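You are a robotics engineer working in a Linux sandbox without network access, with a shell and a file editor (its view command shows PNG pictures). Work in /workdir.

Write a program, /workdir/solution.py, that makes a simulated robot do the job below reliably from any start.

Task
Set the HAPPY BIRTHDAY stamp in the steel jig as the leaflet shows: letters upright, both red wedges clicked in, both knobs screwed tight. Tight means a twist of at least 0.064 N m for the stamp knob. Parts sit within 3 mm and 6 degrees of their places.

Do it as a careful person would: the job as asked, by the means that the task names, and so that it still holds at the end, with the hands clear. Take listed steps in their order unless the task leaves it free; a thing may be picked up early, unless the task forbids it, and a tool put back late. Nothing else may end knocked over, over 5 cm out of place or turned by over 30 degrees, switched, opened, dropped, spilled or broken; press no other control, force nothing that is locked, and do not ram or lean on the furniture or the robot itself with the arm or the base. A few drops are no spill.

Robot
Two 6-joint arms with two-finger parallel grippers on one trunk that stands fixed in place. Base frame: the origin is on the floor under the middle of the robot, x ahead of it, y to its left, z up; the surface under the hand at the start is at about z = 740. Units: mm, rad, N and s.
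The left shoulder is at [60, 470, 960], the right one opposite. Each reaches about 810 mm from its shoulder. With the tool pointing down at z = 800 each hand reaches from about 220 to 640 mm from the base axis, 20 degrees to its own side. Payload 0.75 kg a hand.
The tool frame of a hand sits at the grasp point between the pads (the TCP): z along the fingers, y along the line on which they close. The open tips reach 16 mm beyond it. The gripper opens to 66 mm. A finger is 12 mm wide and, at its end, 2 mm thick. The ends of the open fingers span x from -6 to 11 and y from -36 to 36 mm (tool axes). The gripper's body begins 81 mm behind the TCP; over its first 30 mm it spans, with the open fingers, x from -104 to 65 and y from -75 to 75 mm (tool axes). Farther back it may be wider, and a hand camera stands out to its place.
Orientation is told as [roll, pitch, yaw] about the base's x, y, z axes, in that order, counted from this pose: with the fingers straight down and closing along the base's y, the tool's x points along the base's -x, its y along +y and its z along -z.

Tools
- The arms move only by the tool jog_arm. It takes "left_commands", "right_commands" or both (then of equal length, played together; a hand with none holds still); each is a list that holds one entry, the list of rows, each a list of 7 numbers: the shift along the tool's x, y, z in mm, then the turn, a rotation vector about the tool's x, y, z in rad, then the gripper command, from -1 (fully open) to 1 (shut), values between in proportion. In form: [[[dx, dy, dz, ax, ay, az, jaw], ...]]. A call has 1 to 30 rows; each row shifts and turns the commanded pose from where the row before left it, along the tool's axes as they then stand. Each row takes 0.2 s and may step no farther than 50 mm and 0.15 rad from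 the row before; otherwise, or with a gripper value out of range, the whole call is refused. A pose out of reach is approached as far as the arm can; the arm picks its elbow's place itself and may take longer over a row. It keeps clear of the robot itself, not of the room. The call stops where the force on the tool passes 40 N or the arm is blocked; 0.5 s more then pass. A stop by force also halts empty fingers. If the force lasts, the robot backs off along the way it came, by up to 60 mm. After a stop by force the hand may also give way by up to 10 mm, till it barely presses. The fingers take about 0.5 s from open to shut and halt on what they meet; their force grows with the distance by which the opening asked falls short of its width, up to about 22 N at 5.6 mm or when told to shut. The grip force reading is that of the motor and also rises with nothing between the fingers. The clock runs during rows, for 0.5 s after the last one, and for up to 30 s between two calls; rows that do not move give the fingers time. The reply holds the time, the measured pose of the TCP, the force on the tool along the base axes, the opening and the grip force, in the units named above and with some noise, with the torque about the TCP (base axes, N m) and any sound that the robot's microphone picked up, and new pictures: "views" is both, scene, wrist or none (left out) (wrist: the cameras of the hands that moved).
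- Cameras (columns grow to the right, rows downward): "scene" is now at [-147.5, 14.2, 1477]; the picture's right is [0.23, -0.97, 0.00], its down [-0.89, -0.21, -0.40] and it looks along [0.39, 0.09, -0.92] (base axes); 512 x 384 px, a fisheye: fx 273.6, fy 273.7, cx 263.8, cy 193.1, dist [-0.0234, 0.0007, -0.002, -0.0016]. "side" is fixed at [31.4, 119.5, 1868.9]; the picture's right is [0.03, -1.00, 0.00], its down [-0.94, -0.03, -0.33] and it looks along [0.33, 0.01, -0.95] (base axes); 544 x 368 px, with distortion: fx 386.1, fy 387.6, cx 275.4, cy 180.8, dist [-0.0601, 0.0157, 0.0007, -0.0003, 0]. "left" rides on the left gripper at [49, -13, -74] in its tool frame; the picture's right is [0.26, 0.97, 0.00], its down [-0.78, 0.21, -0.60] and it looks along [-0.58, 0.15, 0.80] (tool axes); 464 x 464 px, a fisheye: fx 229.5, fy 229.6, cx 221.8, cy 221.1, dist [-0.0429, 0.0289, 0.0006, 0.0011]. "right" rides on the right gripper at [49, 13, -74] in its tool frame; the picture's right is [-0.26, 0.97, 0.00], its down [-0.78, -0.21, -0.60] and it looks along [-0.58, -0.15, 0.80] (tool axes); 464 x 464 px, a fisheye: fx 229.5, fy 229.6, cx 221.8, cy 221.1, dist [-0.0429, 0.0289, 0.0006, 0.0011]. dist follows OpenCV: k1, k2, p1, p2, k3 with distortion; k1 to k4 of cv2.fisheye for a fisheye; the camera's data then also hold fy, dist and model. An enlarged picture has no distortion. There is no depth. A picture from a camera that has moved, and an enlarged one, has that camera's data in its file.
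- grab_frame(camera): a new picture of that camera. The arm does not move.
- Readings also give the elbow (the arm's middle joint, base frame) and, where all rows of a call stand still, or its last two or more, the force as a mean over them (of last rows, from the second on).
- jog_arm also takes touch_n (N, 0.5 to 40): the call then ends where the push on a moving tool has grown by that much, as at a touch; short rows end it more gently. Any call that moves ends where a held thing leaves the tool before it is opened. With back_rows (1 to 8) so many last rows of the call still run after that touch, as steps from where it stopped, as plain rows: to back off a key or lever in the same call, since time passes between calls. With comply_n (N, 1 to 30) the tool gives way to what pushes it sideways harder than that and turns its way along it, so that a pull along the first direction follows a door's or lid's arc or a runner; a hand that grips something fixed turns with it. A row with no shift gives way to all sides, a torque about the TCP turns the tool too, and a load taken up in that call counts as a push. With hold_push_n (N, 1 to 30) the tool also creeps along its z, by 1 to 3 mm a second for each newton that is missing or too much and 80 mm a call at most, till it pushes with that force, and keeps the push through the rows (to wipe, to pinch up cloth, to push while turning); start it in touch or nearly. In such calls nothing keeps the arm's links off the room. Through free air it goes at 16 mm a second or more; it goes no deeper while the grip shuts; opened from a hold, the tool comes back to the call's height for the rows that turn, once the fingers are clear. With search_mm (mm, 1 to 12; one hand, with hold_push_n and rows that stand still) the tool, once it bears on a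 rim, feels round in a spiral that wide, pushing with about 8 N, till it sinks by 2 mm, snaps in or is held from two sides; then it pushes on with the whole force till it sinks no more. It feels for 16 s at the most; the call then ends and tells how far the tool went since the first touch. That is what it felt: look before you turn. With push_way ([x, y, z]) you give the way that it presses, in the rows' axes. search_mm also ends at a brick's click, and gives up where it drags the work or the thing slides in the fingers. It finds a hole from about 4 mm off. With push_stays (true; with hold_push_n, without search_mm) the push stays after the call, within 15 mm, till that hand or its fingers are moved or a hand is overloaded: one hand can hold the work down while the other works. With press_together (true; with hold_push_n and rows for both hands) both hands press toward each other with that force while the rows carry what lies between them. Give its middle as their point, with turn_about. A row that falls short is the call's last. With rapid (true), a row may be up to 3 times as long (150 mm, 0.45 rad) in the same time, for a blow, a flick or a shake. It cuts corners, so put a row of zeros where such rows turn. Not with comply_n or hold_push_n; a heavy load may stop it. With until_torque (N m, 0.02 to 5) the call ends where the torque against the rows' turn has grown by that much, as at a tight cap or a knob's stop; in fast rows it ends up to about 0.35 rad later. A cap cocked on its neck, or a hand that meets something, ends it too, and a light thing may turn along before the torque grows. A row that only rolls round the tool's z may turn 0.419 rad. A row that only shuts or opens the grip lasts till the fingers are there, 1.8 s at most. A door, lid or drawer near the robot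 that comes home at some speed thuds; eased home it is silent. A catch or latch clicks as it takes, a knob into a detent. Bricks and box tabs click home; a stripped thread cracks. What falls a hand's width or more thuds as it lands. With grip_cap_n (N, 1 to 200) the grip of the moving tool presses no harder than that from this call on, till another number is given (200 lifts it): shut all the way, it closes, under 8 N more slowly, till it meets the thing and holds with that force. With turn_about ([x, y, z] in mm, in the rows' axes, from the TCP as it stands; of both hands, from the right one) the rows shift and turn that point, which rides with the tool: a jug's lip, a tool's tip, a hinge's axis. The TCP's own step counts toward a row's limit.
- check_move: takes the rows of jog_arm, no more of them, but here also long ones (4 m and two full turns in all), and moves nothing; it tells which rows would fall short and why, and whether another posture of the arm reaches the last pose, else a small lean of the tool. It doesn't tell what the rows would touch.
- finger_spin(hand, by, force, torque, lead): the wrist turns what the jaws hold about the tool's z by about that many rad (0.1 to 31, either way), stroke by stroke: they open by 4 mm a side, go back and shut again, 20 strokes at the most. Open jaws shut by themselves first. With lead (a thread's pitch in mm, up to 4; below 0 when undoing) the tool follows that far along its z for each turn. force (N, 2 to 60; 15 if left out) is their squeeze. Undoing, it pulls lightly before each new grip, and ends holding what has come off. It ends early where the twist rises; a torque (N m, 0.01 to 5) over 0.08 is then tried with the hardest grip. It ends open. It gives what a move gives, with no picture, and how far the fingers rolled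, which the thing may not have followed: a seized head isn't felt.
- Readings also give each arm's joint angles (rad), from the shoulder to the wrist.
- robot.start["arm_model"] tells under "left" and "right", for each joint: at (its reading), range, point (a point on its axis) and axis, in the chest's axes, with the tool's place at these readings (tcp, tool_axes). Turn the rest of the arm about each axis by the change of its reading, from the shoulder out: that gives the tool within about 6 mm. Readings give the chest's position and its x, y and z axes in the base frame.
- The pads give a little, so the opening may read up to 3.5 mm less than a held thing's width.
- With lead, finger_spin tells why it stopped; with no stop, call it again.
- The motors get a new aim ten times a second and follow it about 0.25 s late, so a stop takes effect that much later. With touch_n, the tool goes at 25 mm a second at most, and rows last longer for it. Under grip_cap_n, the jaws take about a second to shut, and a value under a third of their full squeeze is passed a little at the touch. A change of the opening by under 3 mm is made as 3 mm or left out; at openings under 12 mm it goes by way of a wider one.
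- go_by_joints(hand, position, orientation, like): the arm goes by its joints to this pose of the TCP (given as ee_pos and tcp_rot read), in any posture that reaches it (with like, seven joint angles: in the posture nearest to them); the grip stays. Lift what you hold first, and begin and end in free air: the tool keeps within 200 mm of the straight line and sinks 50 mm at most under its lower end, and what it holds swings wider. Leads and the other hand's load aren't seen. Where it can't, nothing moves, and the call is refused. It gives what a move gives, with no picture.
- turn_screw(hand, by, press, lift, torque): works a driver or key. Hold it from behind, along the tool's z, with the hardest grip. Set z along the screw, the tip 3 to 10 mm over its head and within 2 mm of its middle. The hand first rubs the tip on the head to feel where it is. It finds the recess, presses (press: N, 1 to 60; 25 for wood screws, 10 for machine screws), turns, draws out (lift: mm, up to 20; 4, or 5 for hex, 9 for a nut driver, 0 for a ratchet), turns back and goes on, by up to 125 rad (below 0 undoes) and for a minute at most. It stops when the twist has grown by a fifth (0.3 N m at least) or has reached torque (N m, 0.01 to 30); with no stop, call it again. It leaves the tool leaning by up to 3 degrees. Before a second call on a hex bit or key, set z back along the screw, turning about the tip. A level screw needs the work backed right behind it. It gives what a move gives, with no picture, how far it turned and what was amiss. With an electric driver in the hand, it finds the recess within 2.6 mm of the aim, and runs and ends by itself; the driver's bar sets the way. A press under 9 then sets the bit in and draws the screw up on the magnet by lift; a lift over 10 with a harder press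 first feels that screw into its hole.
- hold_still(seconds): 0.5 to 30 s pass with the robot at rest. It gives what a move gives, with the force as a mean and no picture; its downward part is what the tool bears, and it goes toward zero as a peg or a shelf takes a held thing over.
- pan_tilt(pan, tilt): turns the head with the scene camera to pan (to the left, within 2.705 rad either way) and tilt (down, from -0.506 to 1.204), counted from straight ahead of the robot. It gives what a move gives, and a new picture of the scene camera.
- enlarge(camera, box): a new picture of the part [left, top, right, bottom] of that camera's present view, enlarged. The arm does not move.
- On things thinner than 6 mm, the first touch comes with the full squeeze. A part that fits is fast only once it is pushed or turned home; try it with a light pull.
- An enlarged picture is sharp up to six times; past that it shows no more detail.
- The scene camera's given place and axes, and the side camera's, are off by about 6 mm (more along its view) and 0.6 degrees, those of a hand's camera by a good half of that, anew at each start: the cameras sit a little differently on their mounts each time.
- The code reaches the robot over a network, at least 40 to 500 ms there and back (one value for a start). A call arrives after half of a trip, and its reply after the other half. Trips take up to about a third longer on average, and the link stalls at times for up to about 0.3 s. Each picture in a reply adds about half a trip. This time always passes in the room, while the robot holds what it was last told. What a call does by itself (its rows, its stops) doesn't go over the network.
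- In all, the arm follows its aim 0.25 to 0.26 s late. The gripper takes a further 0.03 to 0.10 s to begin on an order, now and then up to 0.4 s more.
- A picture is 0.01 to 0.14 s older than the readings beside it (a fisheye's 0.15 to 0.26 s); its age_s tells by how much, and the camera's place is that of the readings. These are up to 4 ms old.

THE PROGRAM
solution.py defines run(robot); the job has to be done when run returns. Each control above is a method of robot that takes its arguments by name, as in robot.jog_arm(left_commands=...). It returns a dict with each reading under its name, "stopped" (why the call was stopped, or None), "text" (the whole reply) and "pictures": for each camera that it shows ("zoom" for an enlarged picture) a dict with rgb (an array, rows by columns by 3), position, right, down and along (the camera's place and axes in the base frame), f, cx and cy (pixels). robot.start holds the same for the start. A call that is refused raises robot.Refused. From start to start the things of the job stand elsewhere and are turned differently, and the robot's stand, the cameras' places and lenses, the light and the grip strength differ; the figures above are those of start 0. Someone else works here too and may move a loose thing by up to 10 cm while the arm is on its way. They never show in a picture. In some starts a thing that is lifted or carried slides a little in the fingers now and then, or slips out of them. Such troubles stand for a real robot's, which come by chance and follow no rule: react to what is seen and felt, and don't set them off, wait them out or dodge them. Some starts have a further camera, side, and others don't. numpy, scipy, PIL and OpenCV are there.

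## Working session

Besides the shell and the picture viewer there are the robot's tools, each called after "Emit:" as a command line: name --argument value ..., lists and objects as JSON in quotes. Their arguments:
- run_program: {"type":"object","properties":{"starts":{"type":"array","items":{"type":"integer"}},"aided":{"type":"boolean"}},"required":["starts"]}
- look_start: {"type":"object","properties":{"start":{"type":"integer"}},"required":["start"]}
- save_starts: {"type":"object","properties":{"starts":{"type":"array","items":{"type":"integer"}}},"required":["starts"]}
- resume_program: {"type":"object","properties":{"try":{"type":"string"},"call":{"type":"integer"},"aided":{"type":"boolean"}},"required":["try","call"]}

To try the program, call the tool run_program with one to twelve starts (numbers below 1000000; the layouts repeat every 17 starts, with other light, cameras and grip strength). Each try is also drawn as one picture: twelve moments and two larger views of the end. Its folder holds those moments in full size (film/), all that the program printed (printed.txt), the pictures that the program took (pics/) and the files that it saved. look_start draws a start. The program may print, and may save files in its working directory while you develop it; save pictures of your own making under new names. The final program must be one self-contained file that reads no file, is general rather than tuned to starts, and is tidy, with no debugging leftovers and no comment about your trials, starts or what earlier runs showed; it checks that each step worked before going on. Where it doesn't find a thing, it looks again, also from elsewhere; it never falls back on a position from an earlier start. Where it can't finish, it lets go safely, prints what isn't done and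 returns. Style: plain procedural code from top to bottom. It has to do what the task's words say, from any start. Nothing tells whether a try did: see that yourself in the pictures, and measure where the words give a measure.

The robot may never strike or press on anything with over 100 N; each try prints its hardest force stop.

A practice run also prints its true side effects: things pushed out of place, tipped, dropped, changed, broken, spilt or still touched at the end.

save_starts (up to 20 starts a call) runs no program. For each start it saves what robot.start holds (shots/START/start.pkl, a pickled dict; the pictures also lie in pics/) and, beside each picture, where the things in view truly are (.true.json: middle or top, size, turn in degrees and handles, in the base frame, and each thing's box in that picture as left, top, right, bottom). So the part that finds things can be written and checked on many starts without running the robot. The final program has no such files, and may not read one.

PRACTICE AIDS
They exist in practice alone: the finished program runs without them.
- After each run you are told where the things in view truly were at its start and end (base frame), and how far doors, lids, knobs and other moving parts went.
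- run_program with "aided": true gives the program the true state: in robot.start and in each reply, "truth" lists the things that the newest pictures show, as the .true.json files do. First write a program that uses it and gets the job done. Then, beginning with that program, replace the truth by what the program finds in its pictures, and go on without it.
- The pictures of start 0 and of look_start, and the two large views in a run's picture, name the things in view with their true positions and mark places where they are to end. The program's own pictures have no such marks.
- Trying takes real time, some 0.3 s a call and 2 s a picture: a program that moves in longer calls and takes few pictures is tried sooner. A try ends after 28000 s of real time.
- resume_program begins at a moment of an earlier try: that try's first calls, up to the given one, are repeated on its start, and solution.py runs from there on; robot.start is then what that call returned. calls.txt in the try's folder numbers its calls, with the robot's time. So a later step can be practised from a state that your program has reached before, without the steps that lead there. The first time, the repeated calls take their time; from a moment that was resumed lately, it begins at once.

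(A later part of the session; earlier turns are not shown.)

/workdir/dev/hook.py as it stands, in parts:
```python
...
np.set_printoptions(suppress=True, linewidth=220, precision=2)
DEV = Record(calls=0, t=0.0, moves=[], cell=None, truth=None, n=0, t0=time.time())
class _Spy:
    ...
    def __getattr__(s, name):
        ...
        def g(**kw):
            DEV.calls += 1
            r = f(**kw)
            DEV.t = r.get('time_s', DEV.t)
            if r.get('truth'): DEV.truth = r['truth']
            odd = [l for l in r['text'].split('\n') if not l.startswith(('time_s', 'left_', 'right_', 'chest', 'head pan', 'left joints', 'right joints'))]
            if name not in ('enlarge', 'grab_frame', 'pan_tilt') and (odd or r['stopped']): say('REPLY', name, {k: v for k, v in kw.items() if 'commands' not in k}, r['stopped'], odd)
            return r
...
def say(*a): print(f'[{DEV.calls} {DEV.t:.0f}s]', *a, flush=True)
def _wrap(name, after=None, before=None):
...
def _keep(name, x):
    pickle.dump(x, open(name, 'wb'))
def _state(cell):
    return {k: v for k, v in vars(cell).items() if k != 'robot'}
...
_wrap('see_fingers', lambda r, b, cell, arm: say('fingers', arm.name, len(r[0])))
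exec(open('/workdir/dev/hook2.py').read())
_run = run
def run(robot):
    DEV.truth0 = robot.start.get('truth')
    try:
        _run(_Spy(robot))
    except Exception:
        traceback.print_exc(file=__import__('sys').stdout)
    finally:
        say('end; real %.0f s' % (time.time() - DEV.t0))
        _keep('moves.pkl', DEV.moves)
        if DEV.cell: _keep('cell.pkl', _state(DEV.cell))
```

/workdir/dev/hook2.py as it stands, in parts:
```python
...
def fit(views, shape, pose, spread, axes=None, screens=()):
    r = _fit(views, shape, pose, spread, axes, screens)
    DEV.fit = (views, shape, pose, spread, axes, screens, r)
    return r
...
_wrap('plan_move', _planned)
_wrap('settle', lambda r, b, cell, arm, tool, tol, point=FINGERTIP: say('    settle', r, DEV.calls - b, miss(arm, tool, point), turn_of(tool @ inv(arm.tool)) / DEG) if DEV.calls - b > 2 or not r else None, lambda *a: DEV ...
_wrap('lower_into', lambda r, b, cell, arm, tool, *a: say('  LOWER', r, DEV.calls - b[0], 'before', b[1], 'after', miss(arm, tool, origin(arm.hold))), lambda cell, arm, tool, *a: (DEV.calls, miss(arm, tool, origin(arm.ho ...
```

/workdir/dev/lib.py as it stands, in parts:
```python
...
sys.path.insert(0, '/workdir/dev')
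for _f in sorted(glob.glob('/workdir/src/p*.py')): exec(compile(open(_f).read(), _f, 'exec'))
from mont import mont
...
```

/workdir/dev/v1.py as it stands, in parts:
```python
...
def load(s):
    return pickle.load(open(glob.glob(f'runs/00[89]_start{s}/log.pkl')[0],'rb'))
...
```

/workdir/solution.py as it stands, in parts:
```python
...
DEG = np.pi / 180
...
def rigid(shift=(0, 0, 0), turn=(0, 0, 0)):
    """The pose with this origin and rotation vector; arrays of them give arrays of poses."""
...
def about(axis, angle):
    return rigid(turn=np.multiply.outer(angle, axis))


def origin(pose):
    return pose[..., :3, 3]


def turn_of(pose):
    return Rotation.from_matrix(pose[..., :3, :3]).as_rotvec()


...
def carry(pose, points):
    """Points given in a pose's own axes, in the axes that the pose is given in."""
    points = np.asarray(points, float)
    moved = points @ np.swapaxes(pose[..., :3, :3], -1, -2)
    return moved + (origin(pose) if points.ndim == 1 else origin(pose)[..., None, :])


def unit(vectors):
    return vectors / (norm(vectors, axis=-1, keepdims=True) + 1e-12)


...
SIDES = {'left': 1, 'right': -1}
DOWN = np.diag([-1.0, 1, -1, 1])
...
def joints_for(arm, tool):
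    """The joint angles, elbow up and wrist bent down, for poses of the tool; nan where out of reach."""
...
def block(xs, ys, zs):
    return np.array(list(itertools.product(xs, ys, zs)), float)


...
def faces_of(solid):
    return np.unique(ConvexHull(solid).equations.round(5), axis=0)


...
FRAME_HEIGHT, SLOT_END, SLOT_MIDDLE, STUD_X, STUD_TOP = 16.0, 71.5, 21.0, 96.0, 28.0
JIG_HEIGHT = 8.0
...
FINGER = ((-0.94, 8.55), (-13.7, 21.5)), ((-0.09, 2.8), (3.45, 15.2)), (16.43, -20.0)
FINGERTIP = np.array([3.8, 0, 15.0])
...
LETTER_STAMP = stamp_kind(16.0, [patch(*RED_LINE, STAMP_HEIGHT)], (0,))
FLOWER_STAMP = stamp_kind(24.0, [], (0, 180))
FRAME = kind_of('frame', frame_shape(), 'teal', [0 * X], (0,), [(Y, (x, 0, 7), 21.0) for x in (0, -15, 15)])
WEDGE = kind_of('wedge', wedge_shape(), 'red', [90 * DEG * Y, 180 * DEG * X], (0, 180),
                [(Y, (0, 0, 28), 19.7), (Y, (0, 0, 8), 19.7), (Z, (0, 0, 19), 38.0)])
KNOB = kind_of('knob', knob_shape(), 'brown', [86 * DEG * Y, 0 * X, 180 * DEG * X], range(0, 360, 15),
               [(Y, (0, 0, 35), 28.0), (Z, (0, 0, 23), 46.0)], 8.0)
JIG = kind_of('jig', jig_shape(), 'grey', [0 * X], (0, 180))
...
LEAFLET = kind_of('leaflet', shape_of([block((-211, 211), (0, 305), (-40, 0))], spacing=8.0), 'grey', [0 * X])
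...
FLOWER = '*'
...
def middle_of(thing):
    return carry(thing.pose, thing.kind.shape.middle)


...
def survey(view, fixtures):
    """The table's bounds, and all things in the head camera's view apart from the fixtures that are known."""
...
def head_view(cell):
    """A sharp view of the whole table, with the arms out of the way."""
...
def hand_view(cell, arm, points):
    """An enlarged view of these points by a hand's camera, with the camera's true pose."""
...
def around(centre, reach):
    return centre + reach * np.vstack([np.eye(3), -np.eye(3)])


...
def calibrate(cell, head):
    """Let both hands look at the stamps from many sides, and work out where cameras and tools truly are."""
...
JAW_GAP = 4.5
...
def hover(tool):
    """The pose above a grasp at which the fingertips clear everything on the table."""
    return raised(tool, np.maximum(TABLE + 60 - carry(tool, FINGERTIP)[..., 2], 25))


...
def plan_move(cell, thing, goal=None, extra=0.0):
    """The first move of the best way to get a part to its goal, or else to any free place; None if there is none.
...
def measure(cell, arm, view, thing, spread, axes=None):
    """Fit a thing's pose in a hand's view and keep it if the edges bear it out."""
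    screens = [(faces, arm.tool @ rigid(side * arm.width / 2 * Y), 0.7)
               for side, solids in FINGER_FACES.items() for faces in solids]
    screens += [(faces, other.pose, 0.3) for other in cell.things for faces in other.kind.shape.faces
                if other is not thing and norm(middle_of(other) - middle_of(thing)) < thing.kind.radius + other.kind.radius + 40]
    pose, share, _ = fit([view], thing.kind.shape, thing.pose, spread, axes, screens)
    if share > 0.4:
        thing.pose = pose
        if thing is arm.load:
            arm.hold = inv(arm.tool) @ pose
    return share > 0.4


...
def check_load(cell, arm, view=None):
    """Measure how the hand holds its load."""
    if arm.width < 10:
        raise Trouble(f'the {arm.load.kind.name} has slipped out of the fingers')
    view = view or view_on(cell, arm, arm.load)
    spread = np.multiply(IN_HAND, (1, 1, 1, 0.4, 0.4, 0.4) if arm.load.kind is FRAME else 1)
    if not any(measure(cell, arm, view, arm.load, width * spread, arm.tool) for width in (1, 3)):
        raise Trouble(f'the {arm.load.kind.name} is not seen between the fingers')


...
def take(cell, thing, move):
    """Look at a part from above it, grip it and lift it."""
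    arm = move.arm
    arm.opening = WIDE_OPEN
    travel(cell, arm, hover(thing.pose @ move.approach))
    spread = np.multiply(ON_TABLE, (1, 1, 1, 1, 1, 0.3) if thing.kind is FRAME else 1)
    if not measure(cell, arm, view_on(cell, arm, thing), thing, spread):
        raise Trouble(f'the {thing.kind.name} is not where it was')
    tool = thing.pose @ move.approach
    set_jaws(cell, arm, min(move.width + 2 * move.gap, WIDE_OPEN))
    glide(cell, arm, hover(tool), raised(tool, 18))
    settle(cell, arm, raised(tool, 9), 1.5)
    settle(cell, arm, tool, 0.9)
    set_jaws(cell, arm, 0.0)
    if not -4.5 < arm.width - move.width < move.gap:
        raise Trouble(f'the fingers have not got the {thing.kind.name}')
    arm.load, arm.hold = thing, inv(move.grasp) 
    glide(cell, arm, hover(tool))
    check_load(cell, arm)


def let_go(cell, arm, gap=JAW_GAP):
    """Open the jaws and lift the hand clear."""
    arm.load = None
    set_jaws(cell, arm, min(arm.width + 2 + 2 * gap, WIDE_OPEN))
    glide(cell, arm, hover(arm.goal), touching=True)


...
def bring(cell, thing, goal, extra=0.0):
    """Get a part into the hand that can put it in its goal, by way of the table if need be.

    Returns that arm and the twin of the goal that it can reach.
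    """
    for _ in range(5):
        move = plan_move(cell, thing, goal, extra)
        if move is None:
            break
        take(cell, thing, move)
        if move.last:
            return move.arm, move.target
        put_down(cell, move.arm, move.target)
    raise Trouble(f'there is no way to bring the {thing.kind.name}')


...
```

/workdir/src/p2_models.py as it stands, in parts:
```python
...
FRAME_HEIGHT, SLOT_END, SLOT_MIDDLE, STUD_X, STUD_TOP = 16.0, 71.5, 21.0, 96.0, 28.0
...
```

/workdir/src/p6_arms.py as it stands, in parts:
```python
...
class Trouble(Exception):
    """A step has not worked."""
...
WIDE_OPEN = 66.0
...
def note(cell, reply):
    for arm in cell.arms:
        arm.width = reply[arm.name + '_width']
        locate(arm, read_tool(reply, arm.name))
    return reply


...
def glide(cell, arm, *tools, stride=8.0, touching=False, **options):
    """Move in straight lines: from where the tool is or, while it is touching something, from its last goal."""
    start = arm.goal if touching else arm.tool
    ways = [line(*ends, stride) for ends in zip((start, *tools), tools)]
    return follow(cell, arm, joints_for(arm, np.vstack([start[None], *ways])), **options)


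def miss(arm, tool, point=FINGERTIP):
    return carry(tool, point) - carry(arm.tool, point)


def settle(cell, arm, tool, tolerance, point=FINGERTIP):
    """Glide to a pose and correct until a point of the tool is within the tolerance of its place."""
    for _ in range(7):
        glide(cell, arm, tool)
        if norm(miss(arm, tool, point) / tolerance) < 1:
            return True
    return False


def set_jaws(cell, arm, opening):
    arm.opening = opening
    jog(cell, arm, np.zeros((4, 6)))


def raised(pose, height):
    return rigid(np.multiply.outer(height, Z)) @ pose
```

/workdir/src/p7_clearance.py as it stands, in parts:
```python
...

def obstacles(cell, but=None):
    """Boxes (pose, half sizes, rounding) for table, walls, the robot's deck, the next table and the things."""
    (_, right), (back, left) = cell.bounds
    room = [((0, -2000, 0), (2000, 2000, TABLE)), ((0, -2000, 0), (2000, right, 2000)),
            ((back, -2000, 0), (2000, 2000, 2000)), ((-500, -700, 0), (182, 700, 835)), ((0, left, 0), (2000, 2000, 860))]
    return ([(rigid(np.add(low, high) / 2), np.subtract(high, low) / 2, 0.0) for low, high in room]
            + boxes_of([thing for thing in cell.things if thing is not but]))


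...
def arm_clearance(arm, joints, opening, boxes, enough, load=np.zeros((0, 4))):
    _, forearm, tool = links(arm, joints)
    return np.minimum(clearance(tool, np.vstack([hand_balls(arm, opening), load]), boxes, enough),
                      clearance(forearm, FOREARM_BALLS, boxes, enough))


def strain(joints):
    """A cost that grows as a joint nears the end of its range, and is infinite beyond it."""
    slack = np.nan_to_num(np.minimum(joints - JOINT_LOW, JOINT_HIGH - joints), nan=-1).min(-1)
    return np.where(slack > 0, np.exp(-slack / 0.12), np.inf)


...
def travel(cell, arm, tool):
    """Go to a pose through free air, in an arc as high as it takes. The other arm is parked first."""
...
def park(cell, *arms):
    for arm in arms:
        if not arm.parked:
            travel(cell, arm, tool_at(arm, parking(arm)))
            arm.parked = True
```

```bash
cd /workdir && python3 - <<'P'
import re
s=open('src/p6_arms.py').read()
s=s.replace('''    for _ in range(7):
        glide(cell, arm, tool)
        if norm(miss(arm, tool, point) / tolerance) < 1:
            return True
    return False
''','''    for _ in range(5):
        glide(cell, arm, tool)
        if norm(miss(arm, tool, point)) < tolerance:
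            return
    if norm(miss(arm, tool, point)) > tolerance + 1.5:
        raise Trouble(f'the {arm.name} hand does not get where it is sent')
''')
open('src/p6_arms.py','w').write(s)
s=open('src/p7_clearance.py').read()
s=s.replace("def obstacles(cell, but=None):","def obstacles(cell, *but):")
s=s.replace("if thing is not but]))","if all(thing is not other for other in but)]))")
open('src/p7_clearance.py','w').write(s)
P
cat > src/pa_skills.py <<'E'


# ---------------------------------------------------------------- measuring with a hand's camera

def finger_faces(side):
    (tip_xs, root_xs), (tip_ys, root_ys), (tip_z, root_z) = FINGER
    root = block(root_xs, side * np.array(root_ys), (root_z,))
    return [faces_of(np.vstack([root, end])) for end in (block(tip_xs, side * np.array(tip_ys), (tip_z,)),
                                                         block((-22, 33), (2 * side, 26 * side), (-62,)))]


FINGER_FACES = {side: finger_faces(side) for side in (-1, 1)}
ON_TABLE = (3, 3, 1, 0.4, 0.4, 5)
IN_HAND = (2, 0.4, 2, 0.7, 5, 0.7)


def apart(thing, other):
    return norm(middle_of(thing) - middle_of(other))


def measure(cell, arm, view, thing, spread, axes=None):
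    """Fit a thing's pose in a hand's view and keep it if the edges bear it out."""
    screens = [(faces, arm.tool @ rigid(side * arm.width / 2 * Y), 0.7)
               for side, solids in FINGER_FACES.items() for faces in solids]
    screens += [(faces, other.pose, 0.3) for other in cell.things for faces in other.kind.shape.faces
                if other is not thing and apart(thing, other) < thing.kind.radius + other.kind.radius + 40]
    pose, share, _ = fit([view], thing.kind.shape, thing.pose, spread, axes, screens)
    if share > 0.4:
        thing.pose = pose
        if thing is arm.load:
            arm.hold = inv(arm.tool) @ pose
    return share > 0.4


def view_on(cell, arm, thing):
    return hand_view(cell, arm, around(middle_of(thing), min(thing.kind.radius + 18, 90)))


def check_load(cell, arm, view=None):
    """Measure how the hand holds its load."""
    if arm.width < 10:
        raise Trouble(f'the {arm.load.kind.name} has slipped out of the fingers')
    view = view or view_on(cell, arm, arm.load)
    spread = np.multiply(IN_HAND, (1, 1, 1, 1, 0.4, 1) if arm.load.kind is FRAME else 1)
    if not any(measure(cell, arm, view, arm.load, width * spread, arm.tool) for width in (1, 3)):
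        raise Trouble(f'the {arm.load.kind.name} is not seen between the fingers')


def go_look(cell, point, way, distance):
    """Take a hand to where its camera sees a point from about this way. Returns that arm."""
    spin, lean, roll = np.random.default_rng(2).uniform(0, (360, 60, 360), (2500, 3)).T * DEG
    tools = rigid(point) @ about(Z, spin) @ about(Y, lean) @ about(Z, roll) @ DOWN @ rigid(-distance * Z)
    choices = []
    for arm in cell.arms:
        joints = joints_for(arm, tools)
        costs = strain(joints) + 4 * norm(unit(origin(tools @ arm.mount) - point) - way, axis=1) + 0.3 * arm.parked
        best = [k for k in np.argsort(costs)[:200] if np.isfinite(costs[k])]
        gaps = arm_clearance(arm, joints[best], WIDE_OPEN, obstacles(cell), 15)
        choices += [(costs[k], arm, tools[k]) for k, gap in zip(best, gaps) if gap > 12]
    if not choices:
        raise Trouble('there is no place to look from')
    _, arm, tool = min(choices, key=lambda choice: choice[0])
    arm.opening = WIDE_OPEN
    travel(cell, arm, tool)
    return arm


# ---------------------------------------------------------------- picking up and putting down

def take(cell, thing, move):
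    """Look at a part from above it, grip it and lift it."""
    arm = move.arm
    arm.opening = WIDE_OPEN
    travel(cell, arm, hover(thing.pose @ move.approach))
    spread = np.multiply(ON_TABLE, (1, 1, 1, 1, 1, 0.3) if thing.kind is FRAME else 1)
    if not measure(cell, arm, view_on(cell, arm, thing), thing, spread):
        raise Trouble(f'the {thing.kind.name} is not where it was')
    tool = thing.pose @ move.approach
    set_jaws(cell, arm, min(move.width + 2 * move.gap, WIDE_OPEN))
    glide(cell, arm, hover(tool), raised(tool, 18))
    settle(cell, arm, raised(tool, 9), 2.0)
    settle(cell, arm, tool, 1.3)
    set_jaws(cell, arm, 0.0)
    if not -4.5 < arm.width - move.width < move.gap:
        raise Trouble(f'the fingers have not got the {thing.kind.name}')
    arm.load, arm.hold = thing, inv(move.grasp)
    glide(cell, arm, hover(tool))
    check_load(cell, arm)


def let_go(cell, arm, gap=JAW_GAP):
    """Open the jaws and lift the hand clear."""
    arm.load = None
    set_jaws(cell, arm, min(arm.width + 2 + 2 * gap, WIDE_OPEN))
    glide(cell, arm, hover(arm.goal), touching=True)
    set_jaws(cell, arm, WIDE_OPEN)


def put_down(cell, arm, target):
    travel(cell, arm, hover(target @ inv(arm.hold)))
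    check_load(cell, arm)
    tool = target @ inv(arm.hold)
    glide(cell, arm, hover(tool), raised(tool, 8))
    settle(cell, arm, raised(tool, 3), 2.0)
    glide(cell, arm, raised(tool, -2))
    thing = arm.load
    let_go(cell, arm)
    thing.pose = target


def bring(cell, thing, goal, extra=0.0):
    """Get a part into the hand that can put it in its goal, by way of the table if need be.

    Returns that arm and the twin of the goal that it can reach.
    """
    for _ in range(5):
        move = plan_move(cell, thing, goal, extra)
        if move is None:
            break
        take(cell, thing, move)
        if move.last:
            return move.arm, move.target
        put_down(cell, move.arm, move.target)
    raise Trouble(f'there is no way to bring the {thing.kind.name}')
E
cat > src/pb_steps.py <<'E'


# ---------------------------------------------------------------- the leaflet's steps

ROWS = {SLOT_MIDDLE: FLOWER + 'HAPPY' + FLOWER, -SLOT_MIDDLE: 'BIRTHDAY'}
SLOT_SLACK = 7.5


def loose(cell, name, sign=None):
    return [thing for thing in cell.things if thing.kind.name == name and thing.sign == sign and not thing.set]


def lower_into(cell, arm, tool, rim, way):
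    """Lower the load from just above a rim to its place, feeling to and fro along a way where it meets the rim."""
    glide(cell, arm, raised(tool, rim - 5), stride=2.5)
    for reach in (1.5, 2.5, 3.5, 0):
        if miss(arm, tool)[2] > 2.5 - rim:
            glide(cell, arm, raised(tool, -1), stride=4, touching=True)
            return miss(arm, tool)[2] > -2
        if reach:
            glide(cell, arm, *[rigid(share * reach * way) @ raised(tool, rim - 5) for share in (1, -1, 0)],
                  stride=0.8, touching=True)
    return False


def set_frame(cell):
    jig, frame = loose(cell, 'jig')[0], loose(cell, 'frame')[0]
    arm, goal = bring(cell, frame, raised(jig.pose, JIG_HEIGHT))
    travel(cell, arm, raised(goal @ inv(arm.hold), 45))
    check_load(cell, arm)
    tool = goal @ inv(arm.hold)
    glide(cell, arm, raised(tool, 45), raised(tool, 16))
    settle(cell, arm, raised(tool, 12), 1.0)
    if not lower_into(cell, arm, tool, 8, X):
        raise Trouble('the frame does not go into the jig')
    let_go(cell, arm)
    view = view_on(cell, arm, frame)
    frame.pose = goal
    measure(cell, arm, view, frame, (2, 2, 2, 1, 1, 1))
    frame.set = True
    cell.frame = frame


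def slot_costs(kind, height, least, best, most):
    """Further costs for the grasps that put a part into a slot.

    The right hand does it, closing across the slot and leaning in from the arrows' end.
    """
    lean = np.arctan2(-kind.grasps[:, 0, 2], -kind.grasps[:, 2, 2]) / DEG
    fine = ((np.abs(kind.grasps[:, 1, 1]) > 0.9) & (np.abs(carry(kind.grasps, FINGERTIP)[:, 2] - height) < 1)
            & (lean > least) & (lean < most) & ((kind.grasps[:, 0, 0] > 0) | (kind is WEDGE)))
    return [np.full(len(lean), np.inf), np.where(fine, ((lean - best) / 25) ** 2, np.inf)]


def see_both(cell, arm):
    """Measure the load and the frame in one picture."""
    view = hand_view(cell, arm, around(carry(arm.load.pose, 8 * Z), 48))
    check_load(cell, arm, view)
    if not measure(cell, arm, view, cell.frame, (1.5, 1.5, 1.5, 0.3, 0.3, 0.4)):
        raise Trouble('the frame is not seen in the jig')


def enter_slot(cell, arm, place):
    """Put the load into a slot at a place in the frame's axes. Returns the tool's pose for that place.

    The load goes in tilted, its low edge first. That edge slides to the slot's wall, and then the load is righted.
    """
    def tool_for(height, shift=0.0, tilt=0.0):
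        edge = rigid(origin(place) - 10 * Y)
        tilted = edge @ rigid((0, shift, height), tilt * DEG * X) @ inv(edge)
        return cell.frame.pose @ tilted @ place @ inv(arm.hold)

    travel(cell, arm, tool_for(48))
    for _ in range(3):
        for height in (10, 5):
            see_both(cell, arm)
            settle(cell, arm, tool_for(FRAME_HEIGHT + height, 1.8, 6), 1.8, origin(arm.hold))
        glide(cell, arm, tool_for(FRAME_HEIGHT - 4.5, 1.8, 6), tool_for(FRAME_HEIGHT - 5.5, -2.5, 6),
              tool_for(FRAME_HEIGHT - 9, -1), stride=2.5)
        if miss(arm, tool_for(FRAME_HEIGHT - 4), origin(arm.hold))[2] > 0:
            glide(cell, arm, tool_for(0), stride=4, touching=True)
            return tool_for(0)
        glide(cell, arm, tool_for(FRAME_HEIGHT + 14), touching=True)
    raise Trouble(f'the {arm.load.kind.name} does not go into its slot')


def set_stamp(cell, y, number):
    """Put a row's next stamp in at the slot's free end, and slide the row along to make room for what follows."""
    row, frame = ROWS[y], cell.frame
    lengths = [24 if sign == FLOWER else 16 for sign in row] + [0]
    entry = rigid((SLOT_END - SLOT_SLACK - lengths[number] / 2, y, 0))
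    stamp = loose(cell, 'stamp', row[number])[0]
    arm, goal = bring(cell, stamp, frame.pose @ entry, slot_costs(stamp.kind, 23, 14, 24, 46))
    tool = enter_slot(cell, arm, inv(frame.pose) @ goal)
    push = lengths[number + 1] + SLOT_SLACK
    glide(cell, arm, rigid(-(push + 2 * (number >= len(row) - 2)) * frame.pose[:3, 0]) @ tool, stride=4, touching=True)
    let_go(cell, arm, 3.5)
    stamp.set = True
    cell.rows[y].append(stamp)
    for k, other in enumerate(cell.rows[y]):
        other.pose = frame.pose @ rigid((SLOT_END - SLOT_SLACK - push - sum(lengths[k:number + 1]) + lengths[k] / 2, y, 0))
    measure(cell, arm, view_on(cell, arm, stamp), stamp, (2, 1, 1.5, 1, 1, 2), frame.pose)
E
cat > src/pz_main.py <<'E'


# ---------------------------------------------------------------- the job

def prepare(cell):
    note(cell, cell.robot.pan_tilt(pan=0.0, tilt=0.87))
    head = head_view(cell)
    cell.bounds, cell.things = survey(head, [])
    calibrate(cell, head)
    cell.bounds, cell.things = survey(head_view(cell), [])


def attempt(cell, step, *arguments):
    step(cell, *arguments)
    return True


def run(robot):
    cell = Record(robot=robot, arms=[arm_of(robot.start, name) for name in SIDES], things=[], head_error=np.eye(4),
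                  bounds=((200, -640), (900, 700)), frame=None, rows={y: [] for y in ROWS})
    steps = [(prepare,), (set_frame,)] + [(set_stamp, y, k) for y, row in ROWS.items() for k in range(len(row))]
    for step in steps:
        attempt(cell, *step)
    park(cell, *cell.arms)
E
python3 - <<'P'
s=open('/workdir/dev/hook.py').read()
s=s.replace("DEV = Record(calls=0,","DEV = Record(step=0, log=[], calls=0,")
s=s.replace("            if r.get('truth'): DEV.truth = r['truth']\n","            if r.get('truth'): DEV.truth = r['truth']\n            if name not in ('enlarge', 'grab_frame'): DEV.log.append((DEV.calls, name, kw, {k: v for k, v in r.items() if k not in ('pictures', 'text', 'truth')}))\n")
s=s.replace("        _keep('moves.pkl', DEV.moves)\n","        _keep('moves.pkl', DEV.moves); _keep('log.pkl', DEV.log)\n")
s=s.replace("exec(open('/workdir/dev/hook2.py').read())","""import io, base64, zlib
_KINDS = dict(L=LETTER_STAMP, F=FLOWER_STAMP, FRAME=FRAME, WEDGE=WEDGE, KNOB=KNOB, JIG=JIG, LEAFLET=LEAFLET)
class _P(pickle.Pickler):
    def persistent_id(s, o): return next((k for k, v in _KINDS.items() if v is o), None)
class _U(pickle.Unpickler):
    def persistent_load(s, k): return _KINDS[k]
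def _dump(cell):
    for arm in cell.arms: arm.lens.rgb = np.zeros(arm.lens.rgb.shape, np.uint8)
    b = io.BytesIO(); _P(b).dump((DEV.step, DEV.calls, _state(cell))); return zlib.compress(b.getvalue())
RESUME = None #RESUME
if RESUME:
    RESUME = _U(io.BytesIO(zlib.decompress(base64.b64decode(RESUME)))).load()
    arm_of = lambda *a: None
_attempt = attempt
def attempt(cell, step, *a):
    DEV.step += 1
    if RESUME:
        if DEV.step < RESUME[0]: return True
        if DEV.step == RESUME[0]:
            vars(cell).update(RESUME[2]); DEV.calls = RESUME[1]; DEV.cell = cell
            if 'experiment' in globals():
                experiment(cell); raise SystemError('experiment over')
    open('ck%04d_%02d.bin' % (DEV.calls, DEV.step), 'wb').write(_dump(cell))
    say('STEP', DEV.step, step.__name__, *a)
    return _attempt(cell, step, *a)
exec(open('/workdir/dev/hook2.py').read())""")
s=s.replace("        if DEV.cell: _keep('cell.pkl', _state(DEV.cell))","        if DEV.cell:\n            DEV.step += 1; open('ck%04d_%02d.bin' % (DEV.calls, DEV.step), 'wb').write(_dump(DEV.cell))")
open('/workdir/dev/hook.py','w').write(s)
s=open('/workdir/dev/hook2.py').read()
s=s.replace("_wrap('settle', lambda r, b, cell, arm, tool, tol, point=FINGERTIP: say('    settle', r, DEV.calls - b, miss(arm, tool, point), turn_of(tool @ inv(arm.tool)) / DEG) if DEV.calls - b > 2 or not r else None, lambda *a: DEV.calls)",
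"_wrap('settle', lambda r, b, cell, arm, tool, tol, point=FINGERTIP: say('    settle', DEV.calls - b, miss(arm, tool, point), turn_of(tool @ inv(arm.tool)) / DEG) if DEV.calls - b > 3 else None, lambda *a: DEV.calls)\n_wrap('glide', lambda r, b, cell, arm, *tools, **k: say('    glide', len(tools), 'miss', miss(arm, tools[-1], origin(arm.hold)), turn_of(tools[-1] @ inv(arm.tool)) / DEG, r[arm.name + '_ft_force']) if arm.load and (len(tools) > 2 or k.get('touching')) else None)")
open('/workdir/dev/hook2.py','w').write(s)
P
cat > dev/build.sh <<'E'
#!/bin/bash
# usage: build.sh [checkpoint.bin [experiment.py]]
cd /workdir
python3 - "$@" <<'P'
import glob,sys,base64
s=''.join(open(f).read() for f in sorted(glob.glob('src/p*.py')))
h=open('dev/hook.py').read().replace("exec(open('/workdir/dev/hook2.py').read())",open('dev/hook2.py').read())
if len(sys.argv)>1: h=h.replace("RESUME = None #RESUME","RESUME = %r"%base64.b64encode(open(sys.argv[1],'rb').read()))
if len(sys.argv)>2: h+=open(sys.argv[2]).read()
open('solution.py','w').write(s+h)
compile(s+h,'solution.py','exec')
P
E
dev/build.sh
```

```text
(no output)
```

Emit:
run_program --starts '[0]'

```text
start 0: the program ran to its end; ended at 585 s after 296 calls; force stops 0; side effects: none; picture: runs/013_start0/film.png
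truly, at the start (base frame, mm): stamp frame middle [587.0, -183.0, 754.0], turned -84.0 degrees; flower stamp middle [552.0, 87.0, 758.0], turned 15.0 degrees; letter h stamp middle [320.0, -451.0, 758.0], turned -106.0 degrees; letter a stamp middle [310.0, -364.0, 758.0], turned -36.0 degrees; letter p stamp middle [341.0, -79.0, 758.0], turned -2.0 degrees; letter p stamp middle [457.0, 260.0, 758.0], turned -176.0 degrees; letter y stamp middle [511.0, 238.0, 758.0], turned -146.0 degrees; flower stamp middle [476.0, -264.0, 758.0], turned 123.0 degrees; letter b stamp middle [419.0, -237.0, 758.0], turned 132.0 degrees; letter i stamp middle [612.0, 127.0, 758.0], turned 81.0 degrees; letter r stamp middle [651.0, 182.0, 758.0], turned -177.0 degrees; letter t stamp middle [404.0, 212.0, 758.0], turned 139.0 degrees; letter h stamp middle [390.0, 154.0, 758.0], turned -175.0 degrees; letter d stamp middle [642.0, 353.0, 758.0], turned 180.0 degrees; letter a stamp middle [535.0, -1.0, 758.0], turned -170.0 degrees; letter y stamp middle [608.0, 50.0, 758.0], turned 114.0 degrees
truly, at the end (base frame, mm): stamp frame middle [452.0, -33.0, 762.0], turned -90.0 degrees; flower stamp middle [346.0, 84.0, 758.0], turned -111.0 degrees; letter h stamp middle [473.0, 6.0, 766.0], turned -92.0 degrees; letter a stamp middle [473.0, -10.0, 766.0], turned -92.0 degrees; letter p stamp middle [474.0, -42.0, 766.0], turned -91.0 degrees; letter p stamp middle [473.0, -26.0, 766.0], turned -92.0 degrees; letter y stamp middle [473.0, -59.0, 766.0], turned -90.0 degrees; flower stamp middle [473.0, 26.0, 766.0], turned -92.0 degrees; letter b stamp middle [419.0, -237.0, 758.0], turned 132.0 degrees; letter i stamp middle [612.0, 127.0, 758.0], turned 81.0 degrees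; letter r stamp middle [651.0, 182.0, 758.0], turned -177.0 degrees; letter t stamp middle [404.0, 212.0, 758.0], turned 139.0 degrees; letter h stamp middle [390.0, 154.0, 758.0], turned -175.0 degrees; letter d stamp middle [642.0, 353.0, 758.0], turned 180.0 degrees; letter a stamp middle [535.0, -1.0, 758.0], turned -170.0 degrees; letter y stamp middle [608.0, 50.0, 758.0], turned 114.0 degrees
p Y [300.  44.] ('right', 'tilt 15', np.float64(20.0), 4.5, True, array([475., -91.]), 3.4)
[249 488s]   fit r stampY share 0.75 [-2.51 -0.47 -0.5 ] [0.54 0.32 0.16] z -0.5 w 66.1
[258 501s]   fit r stampYH share 0.74 [ 0.89 -0.29 -1.3 ] [ 0.34 -2.75  0.06] z 36.6 w 19.1
[260 505s]   fit r stampYH share 0.67 [ 0.21 -0.   -0.03] [-0.11 -0.2  -0.04] z 55.6 w 19.1
[260 505s]   fit r frame share 0.94 [-0.15  0.13  0.36] [ 0.26 -0.17  0.04] z 7.5 w 19.1
[263 508s]   fit r stampYH share 0.71 [-0.44  0.1   0.12] [-0.18  0.44 -0.03] z 35.0 w 19.1
[263 508s]   fit r frame share 0.87 [ 0.   -0.1  -0.09] [ 0.05  0.14 -0.03] z 7.4 w 19.1
[266 515s]     glide 3 miss [-0.19  0.27  1.91] [0.41 0.04 0.08] [-11.8, -10.5, 2.0]
[267 517s]     glide 1 miss [ 0.63 -0.69 -0.54] [ 0.18 -0.35  0.  ] [-11.6, -9.8, 4.8]
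[268 520s]     glide 1 miss [-1.26  1.27 -0.58] [ 0.17 -0.42  0.07] [-15.4, -15.4, 6.2]
[272 526s]   fit r stampY share 0.80 [0.37 0.21 0.1 ] [ 0.44  0.31 -0.54] z 7.3 w 66.1
[272 526s] STEP 9 set_stamp 21.0 6
[272 526s] PLAN stamp * [555.  83.] ('left', 'tilt 25', np.float64(20.0), 4.5, False, array([300.,  44.]), 6.5)
[275 538s]   fit l stampf share 1.00 [ 0.69  0.4  -2.17] [0.27 0.32 6.82] z -2.2 w 66.1
[284 552s]   fit l stampfH share 0.96 [-0.38  0.84  0.14] [-1.06 -0.33  0.09] z 33.4 w 19.1
[287 562s]   fit l stampfH share 0.91 [-0.34 -0.2   0.43] [0.08 0.32 0.  ] z 29.3 w 19.1
[293 573s] PLAN stamp * [300.  44.] ('right', 'tilt 15', np.float64(20.0), 4.5, True, array([475., -87.]), 3.4)
[296 584s]   fit r stampf share 0.07 [ 1.11 -4.07 -0.13] [0.07 0.25 2.05] z -0.1 w 66.1
Traceback (most recent call last):
  File "solution.py", line 1530, in run
    _run(_Spy(robot))
    ~~~~^^^^^^^^^^^^^
  File "solution.py", line 1423, in run
    attempt(cell, *step)
    ~~~~~~~^^^^^^^^^^^^^
  File "solution.py", line 1505, in attempt
    return _attempt(cell, step, *a)
  File "solution.py", line 1414, in attempt
    step(cell, *arguments)
    ~~~~^^^^^^^^^^^^^^^^^^
  File "solution.py", line 1391, in set_stamp
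    arm, goal = bring(cell, stamp, frame.pose @ entry, slot_costs(stamp.kind, 23, 14, 24, 46))
                ~~~~~^^^^^^^^^^^^^^^^^^^^^^^^^^^^^^^^^^^^^^^^^^^^^^^^^^^^^^^^^^^^^^^^^^^^^^^^^
  File "solution.py", line 1294, in bring
    take(cell, thing, move)
    ~~~~^^^^^^^^^^^^^^^^^^^
  File "solution.py", line 1251, in take
    raise Trouble(f'the {thing.kind.name} is not where it was')
<run_path>.Trouble: the stamp is not where it was
[296 584s] end; real 250 s
```

View /workdir/runs/013_start0/film.png

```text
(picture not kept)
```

```bash
cd /workdir && grep -v "fit r frame\|H share" runs/013_start0/printed.txt | cut -c1-170 | sed -n 6,75p; ls runs/013_start0/*.bin
```

```text
[71 146s] survey {'leaflet': 1, 'jig': 1, 'frame': 1, 'wedge': 2, 'knob': 2} **AABDEHHIKLPPRTYY (array([ 222., -646.]), array([930., 578.]))
[71 146s] STEP 2 set_frame
[71 146s] PLAN frame None [ 588. -186.] ('right', 'tilt 10', np.float64(21.0), 4.5, True, array([453., -35.]), 4.7)
[80 174s]     settle 4 [0.53 0.02 0.34] [ 0.1  -0.32 -0.31]
[90 191s]     glide 3 miss [-0.18 -0.94 -1.17] [-0.3   0.23  0.04] [-6.3, -6.0, 0.4]
[91 192s]     glide 1 miss [-0.06 -0.88 -2.1 ] [-0.07 -0.05 -0.01] [-8.4, -8.3, 2.8]
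[91 192s]   LOWER True 3 before [  0.15   0.05 -12.8 ] after [-0.06 -0.88 -1.1 ]
[95 198s] STEP 3 set_stamp 21.0 0
[95 198s] PLAN stamp * [ 476. -266.] ('right', 'tilt 15', np.float64(20.0), 4.5, True, array([474., -87.]), 3.3)
[97 202s]   fit r stampf share 0.87 [-0.14  0.31  0.2 ] [ 0.3   0.48 -2.92] z 0.1 w 65.8
[111 228s]     glide 3 miss [-1.21 -0.49 -1.34] [0.09 0.2  0.19] [-10.7, -10.4, 2.9]
[112 229s]     glide 1 miss [-0.24 -1.09 -1.29] [-0.02 -0.18  0.11] [-11.0, -7.9, 2.7]
[113 232s]     glide 1 miss [-0.09 -0.21 -0.05] [ 0.1  -0.35  0.13] [-12.9, -12.0, 2.9]
[117 238s]   fit r stampf share 0.78 [ 1.2  -0.08 -0.02] [-0.13  0.45  0.19] z 7.4 w 66.1
[117 238s] STEP 4 set_stamp 21.0 1
[117 238s] PLAN stamp H [ 318. -452.] ('right', 'tilt 15', np.float64(20.0), 4.5, True, array([474., -91.]), 3.5)
[132 266s]     glide 3 miss [-1.07 -0.25 -2.45] [-0.12  0.26 -0.05] [-12.1, -9.5, 1.5]
[133 268s]     glide 1 miss [-0.7  -0.63 -2.1 ] [-0.22 -0.07 -0.11] [-12.0, -8.6, 3.0]
[134 270s]     glide 1 miss [-0.66  0.12 -1.83] [-0.17 -0.23 -0.09] [-12.0, -11.3, 2.1]
[138 276s] STEP 5 set_stamp 21.0 2
[138 276s] PLAN stamp A [ 309. -365.] ('right', 'tilt 15', np.float64(20.0), 4.5, True, array([474., -91.]), 3.3)
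[140 280s]   fit r stampA share 0.77 [-0.93  0.54 -2.45] [0.01 0.44 1.4 ] z -2.5 w 66.1
[155 305s]     glide 3 miss [-0.46 -0.87 -0.43] [0.15 0.35 0.01] [-12.8, -9.5, 2.0]
[156 307s]     glide 1 miss [ 0.25 -1.72 -0.48] [ 0.1  -0.04 -0.07] [-10.6, -8.3, 3.3]
[157 309s]     glide 1 miss [-1.18 -0.55 -0.69] [ 0.15  0.3  -0.05] [-13.0, -12.3, 2.4]
[161 315s]   fit r stampA share 0.80 [ 0.73  0.48 -0.06] [0.21 0.36 0.22] z 7.2 w 66.1
[161 315s] STEP 6 set_stamp 21.0 3
[161 315s] PLAN stamp P [461. 259.] ('left', 'tilt 0', np.float64(20.0), 4.5, False, array([300.,  44.]), 5.8)
[164 325s]   fit l stampP share 0.84 [-0.08  0.64 -1.78] [ 0.25 -1.38 -2.11] z -1.8 w 66.1
[180 352s] PLAN stamp P [300.  44.] ('right', 'tilt 15', np.float64(20.0), 4.5, True, array([474., -91.]), 3.4)
[183 364s]   fit r stampP share 0.76 [-0.53  0.42 -0.51] [ 0.47  0.43 -0.48] z -0.5 w 66.1
[197 387s]     glide 3 miss [-0.41 -0.68 -1.46] [-0.32  0.19 -0.13] [-11.3, -10.5, 2.8]
[198 389s]     glide 1 miss [-0.92 -1.78 -1.9 ] [-0.31 -0.15  0.08] [-2.2, -0.9, 3.3]
[199 391s]     glide 1 miss [-0.99 -0.5  -1.3 ] [-0.09  0.03  0.06] [-13.9, -11.4, 2.3]
[203 397s]   fit r stampP share 0.88 [ 0.25 -0.19 -0.18] [0.19 0.15 0.28] z 7.1 w 66.1
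[203 397s] STEP 7 set_stamp 21.0 4
[203 397s] PLAN stamp P [342. -81.] ('right', 'tilt 15', np.float64(20.0), 4.5, True, array([475., -91.]), 3.4)
[205 401s]   fit r stampP share 0.87 [-0.94  0.84 -1.28] [0.1  0.39 3.44] z -1.3 w 66.1
[220 427s]     glide 3 miss [-0.54 -1.09 -1.54] [ 0.07 -0.07 -0.31] [-12.7, -9.5, 2.2]
[221 429s]     glide 1 miss [-0.74 -1.77 -2.66] [-0.04  0.05 -0.33] [-9.0, -6.2, 3.4]
[222 431s]     glide 1 miss [-0.21 -0.28 -2.11] [ 0.08 -0.18  0.08] [-12.9, -11.4, 2.5]
[226 437s]   fit r stampP share 0.80 [ 1.03 -0.19  0.22] [ 0.27  0.65 -0.37] z 7.3 w 66.1
[226 437s] STEP 8 set_stamp 21.0 5
[226 437s] PLAN stamp Y [515. 236.] ('left', 'tilt 5', np.float64(16.0), 4.5, False, array([300.,  44.]), 5.8)
[229 448s]   fit l stampY share 0.83 [ 0.12  0.43 -0.9 ] [ 0.46 -0.11  2.68] z -0.9 w 66.1
[246 476s] PLAN stamp Y [300.  44.] ('right', 'tilt 15', np.float64(20.0), 4.5, True, array([475., -91.]), 3.4)
[249 488s]   fit r stampY share 0.75 [-2.51 -0.47 -0.5 ] [0.54 0.32 0.16] z -0.5 w 66.1
[266 515s]     glide 3 miss [-0.19  0.27  1.91] [0.41 0.04 0.08] [-11.8, -10.5, 2.0]
[267 517s]     glide 1 miss [ 0.63 -0.69 -0.54] [ 0.18 -0.35  0.  ] [-11.6, -9.8, 4.8]
[268 520s]     glide 1 miss [-1.26  1.27 -0.58] [ 0.17 -0.42  0.07] [-15.4, -15.4, 6.2]
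[272 526s]   fit r stampY share 0.80 [0.37 0.21 0.1 ] [ 0.44  0.31 -0.54] z 7.3 w 66.1
[272 526s] STEP 9 set_stamp 21.0 6
[272 526s] PLAN stamp * [555.  83.] ('left', 'tilt 25', np.float64(20.0), 4.5, False, array([300.,  44.]), 6.5)
[275 538s]   fit l stampf share 1.00 [ 0.69  0.4  -2.17] [0.27 0.32 6.82] z -2.2 w 66.1
[293 573s] PLAN stamp * [300.  44.] ('right', 'tilt 15', np.float64(20.0), 4.5, True, array([475., -87.]), 3.4)
[296 584s]   fit r stampf share 0.07 [ 1.11 -4.07 -0.13] [0.07 0.25 2.05] z -0.1 w 66.1
Traceback (most recent call last):
  File "solution.py", line 1530, in run
    _run(_Spy(robot))
    ~~~~^^^^^^^^^^^^^
  File "solution.py", line 1423, in run
    attempt(cell, *step)
    ~~~~~~~^^^^^^^^^^^^^
  File "solution.py", line 1505, in attempt
    return _attempt(cell, step, *a)
  File "solution.py", line 1414, in attempt
    step(cell, *arguments)
    ~~~~^^^^^^^^^^^^^^^^^^
  File "solution.py", line 1391, in set_stamp
    arm, goal = bring(cell, stamp, frame.pose @ entry, slot_costs(stamp.kind, 23, 14, 24, 46))
runs/013_start0/ck0000_01.bin
runs/013_start0/ck0071_02.bin
runs/013_start0/ck0095_03.bin
runs/013_start0/ck0117_04.bin
runs/013_start0/ck0138_05.bin
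runs/013_start0/ck0161_06.bin
runs/013_start0/ck0203_07.bin
runs/013_start0/ck0226_08.bin
runs/013_start0/ck0272_09.bin
runs/013_start0/ck0296_10.bin
```

```bash
cd /workdir && cat > dev/x_knob1.py <<'E'

def experiment(cell):
    frame = cell.frame
    goal = frame.pose @ rigid((STUD_X, 0, STUD_TOP))
    knob = min(loose(cell, 'knob'), key=lambda t: t.pose[1, 3])
    fine = (KNOB.widths == 28) & (KNOB.grasps[:, 2, 2] < -0.999)
    arm, goal = bring(cell, knob, goal, [np.full(len(fine), np.inf), np.where(fine, 0, np.inf)])
    place = inv(frame.pose) @ goal
    tool_for = lambda h: raised(frame.pose @ place @ inv(arm.hold), h)
    travel(cell, arm, tool_for(30))
    for h in (8, 3):
        see_both(cell, arm)
        settle(cell, arm, tool_for(h), 1.0, origin(arm.hold))
    see_both(cell, arm)
    say('joints', arm.joints, 'knob in frame', origin(inv(frame.pose) @ knob.pose))
    open('ck%04d_%02d.bin' % (DEV.calls, 50), 'wb').write(_dump(cell))
    for h in (1, -2, -5, -8):
        glide(cell, arm, tool_for(h), touching=True)
        say('knob in frame', origin(inv(frame.pose) @ knob.pose))
    see_both(cell, arm)
    say('knob in frame', origin(inv(frame.pose) @ knob.pose))
E
dev/build.sh runs/013_start0/ck0095_03.bin dev/x_knob1.py; sed -n 90,97p runs/013_start0/calls.txt | cut -c1-150
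```

```text
90 190.8 s jog_arm
91 192.3 s jog_arm
92 194.4 s jog_arm
93 196.8 s jog_arm
94 198.5 s jog_arm
95 198.6 s enlarge
96 201.8 s jog_arm
97 202.1 s enlarge
```

Emit:
resume_program --try "013_start0" --call 95

```text
start 0: the program ran to its end; ended at 320 s after 68 calls; force stops 0; side effects: stamp knob0 is still touched; picture: runs/014_start0/film.png
truly, at the start (base frame, mm): stamp frame middle [587.0, -183.0, 754.0], turned -84.0 degrees; flower stamp middle [552.0, 87.0, 758.0], turned 15.0 degrees; letter h stamp middle [320.0, -451.0, 758.0], turned -106.0 degrees; letter a stamp middle [310.0, -364.0, 758.0], turned -36.0 degrees; letter p stamp middle [341.0, -79.0, 758.0], turned -2.0 degrees; letter p stamp middle [457.0, 260.0, 758.0], turned -176.0 degrees; letter y stamp middle [511.0, 238.0, 758.0], turned -146.0 degrees; flower stamp middle [476.0, -264.0, 758.0], turned 123.0 degrees; letter b stamp middle [419.0, -237.0, 758.0], turned 132.0 degrees; letter i stamp middle [612.0, 127.0, 758.0], turned 81.0 degrees; letter r stamp middle [651.0, 182.0, 758.0], turned -177.0 degrees; letter t stamp middle [404.0, 212.0, 758.0], turned 139.0 degrees; letter h stamp middle [390.0, 154.0, 758.0], turned -175.0 degrees; letter d stamp middle [642.0, 353.0, 758.0], turned 180.0 degrees; letter a stamp middle [535.0, -1.0, 758.0], turned -170.0 degrees; letter y stamp middle [608.0, 50.0, 758.0], turned 114.0 degrees
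truly, at the end (base frame, mm): stamp frame middle [452.0, -33.0, 762.0], turned -90.0 degrees; flower stamp middle [552.0, 87.0, 758.0], turned 15.0 degrees; letter h stamp middle [320.0, -451.0, 758.0], turned -106.0 degrees; letter a stamp middle [310.0, -364.0, 758.0], turned -36.0 degrees; letter p stamp middle [341.0, -79.0, 758.0], turned -2.0 degrees; letter p stamp middle [457.0, 260.0, 758.0], turned -176.0 degrees; letter y stamp middle [511.0, 238.0, 758.0], turned -146.0 degrees; flower stamp middle [476.0, -264.0, 758.0], turned 123.0 degrees; letter b stamp middle [419.0, -237.0, 758.0], turned 132.0 degrees; letter i stamp middle [612.0, 127.0, 758.0], turned 81.0 degrees; letter r stamp middle [651.0, 182.0, 758.0], turned -177.0 degrees; letter t stamp middle [404.0, 212.0, 758.0], turned 139.0 degrees; letter h stamp middle [390.0, 154.0, 758.0], turned -175.0 degrees; letter d stamp middle [642.0, 353.0, 758.0], turned 180.0 degrees; letter a stamp middle [535.0, -1.0, 758.0], turned -170.0 degrees; letter y stamp middle [608.0, 50.0, 758.0], turned 114.0 degrees
 None [ 310. -145.] ('right', 'tilt 41', np.float64(28.0), 4.5, False, array([304.,   4.]), 5.9)
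[119 249s]   fit r knob share 0.77 [-1.83  1.41 -0.47] [-1.83  0.23 -0.81] z 10.7 w 65.5
[127 262s]   fit r knobH share 0.79 [ 1.82 -0.24  0.32] [ 0.19  1.03 -0.01] z 57.4 w 26.4
[130 270s]   fit r knobH share 0.78 [0.09 0.12 0.19] [ 0.02 -0.1   0.16] z 20.5 w 26.4
[136 281s] PLAN knob None [304.   4.] ('right', 'tilt 0', np.float64(28.0), 4.5, True, array([ 453., -131.]), 2.1)
[139 290s]   fit r knob share 0.90 [-0.83  0.83  0.52] [-0.09  0.04  1.5 ] z 0.5 w 66.1
[146 300s]     settle 5 [0.41 0.36 1.14] [ 0.11 -0.12  0.38]
[150 305s]   fit r knobH share 0.92 [ 0.76 -0.14 -1.34] [-0.14  0.22 -0.08] z 24.3 w 26.4
[152 308s]   fit r knobH share 0.75 [-0.1   0.08  0.01] [-0.08 -0.14 -0.09] z 66.0 w 26.7
[152 308s]   fit r frame share 0.99 [-0.23 -0.98 -0.34] [ 0.73  0.21 -0.08] z 7.5 w 26.7
[155 311s]   fit r knobH share 0.82 [0.18 0.02 0.  ] [ 0.02  0.08 -0.05] z 43.1 w 26.7
[155 311s]   fit r frame share 0.96 [-0.16  0.13  0.2 ] [ 0.12 -0.07 -0.07] z 7.7 w 26.7
[158 314s]   fit r knobH share 0.77 [-0.12  0.05 -0.1 ] [-0.02 -0.1  -0.07] z 37.8 w 26.7
[158 314s]   fit r frame share 0.92 [ 0.01 -0.14  0.19] [ 0.12 -0.02  0.01] z 7.9 w 26.7
[158 314s] joints [0.7  0.71 1.27 0.   1.16 2.02] knob in frame [96.94  0.06 30.59]
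[159 316s]     glide 1 miss [-0.1   1.01 -0.08] [0.16 0.04 0.09] [1.6, 1.5, 3.4]
[159 316s] knob in frame [97.    0.11 29.09]
[160 317s]     glide 1 miss [-0.53  0.25 -1.71] [-0.05  0.17  0.1 ] [1.6, 3.5, 6.1]
[160 317s] knob in frame [96.25  0.53 27.71]
[161 319s]     glide 1 miss [-0.08 -0.84 -0.24] [-0.17  0.2   0.11] [-1.7, 1.3, 6.4]
[161 319s] knob in frame [95.2   0.07 23.23]
[162 320s]     glide 1 miss [-0.29 -0.94 -3.04] [-0.17  0.2   0.11] [0.7, 1.8, 11.7]
[162 320s] knob in frame [95.1   0.27 23.03]
[163 320s]   fit r knobH share 0.80 [ 0.06 -0.14  0.01] [ 0.22 -0.64 -0.05] z 30.2 w 26.7
[163 320s]   fit r frame share 0.94 [ 0.25  0.19 -0.1 ] [ 0.04 -0.03 -0.04] z 7.8 w 26.7
[163 320s] knob in frame [95.58  0.17 23.13]
Traceback (most recent call last):
  File "solution.py", line 1530, in run
    _run(_Spy(robot))
    ~~~~^^^^^^^^^^^^^
  File "solution.py", line 1423, in run
    attempt(cell, *step)
    ~~~~~~~^^^^^^^^^^^^^
  File "solution.py", line 1502, in attempt
    experiment(cell); raise SystemError('experiment over')
                      ^^^^^^^^^^^^^^^^^^^^^^^^^^^^^^^^^^^^
SystemError: experiment over
[163 320s] end; real 97 s
```

```bash
cd /workdir && ls runs/014_start0/*.bin; cat > dev/x_knob2.py <<'E'

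def experiment(cell):
    frame = cell.frame
    arm = cell.arms[1]; knob = arm.load
    for k in range(10):
        r = note(cell, cell.robot.finger_spin(hand='right', by=6.28, force=15, torque=0.08, lead=1.0))
        arm.load = None
        view = hand_view(cell, arm, around(carry(knob.pose, 8 * Z), 48))
        measure(cell, arm, view, knob, (1, 1, 2, 1, 1, 1))
        measure(cell, arm, view, frame, (1.5, 1.5, 1.5, 0.3, 0.3, 0.4))
        p = origin(inv(frame.pose) @ knob.pose)
        say('knob in frame', p, 'tool', origin(inv(frame.pose) @ arm.tool), arm.joints, r['right_moment'])
        if p[2] < 16.4: break
E
dev/build.sh runs/014_start0/ck0163_04.bin dev/x_knob2.py
```

```text
runs/014_start0/ck0158_50.bin
runs/014_start0/ck0163_04.bin
```

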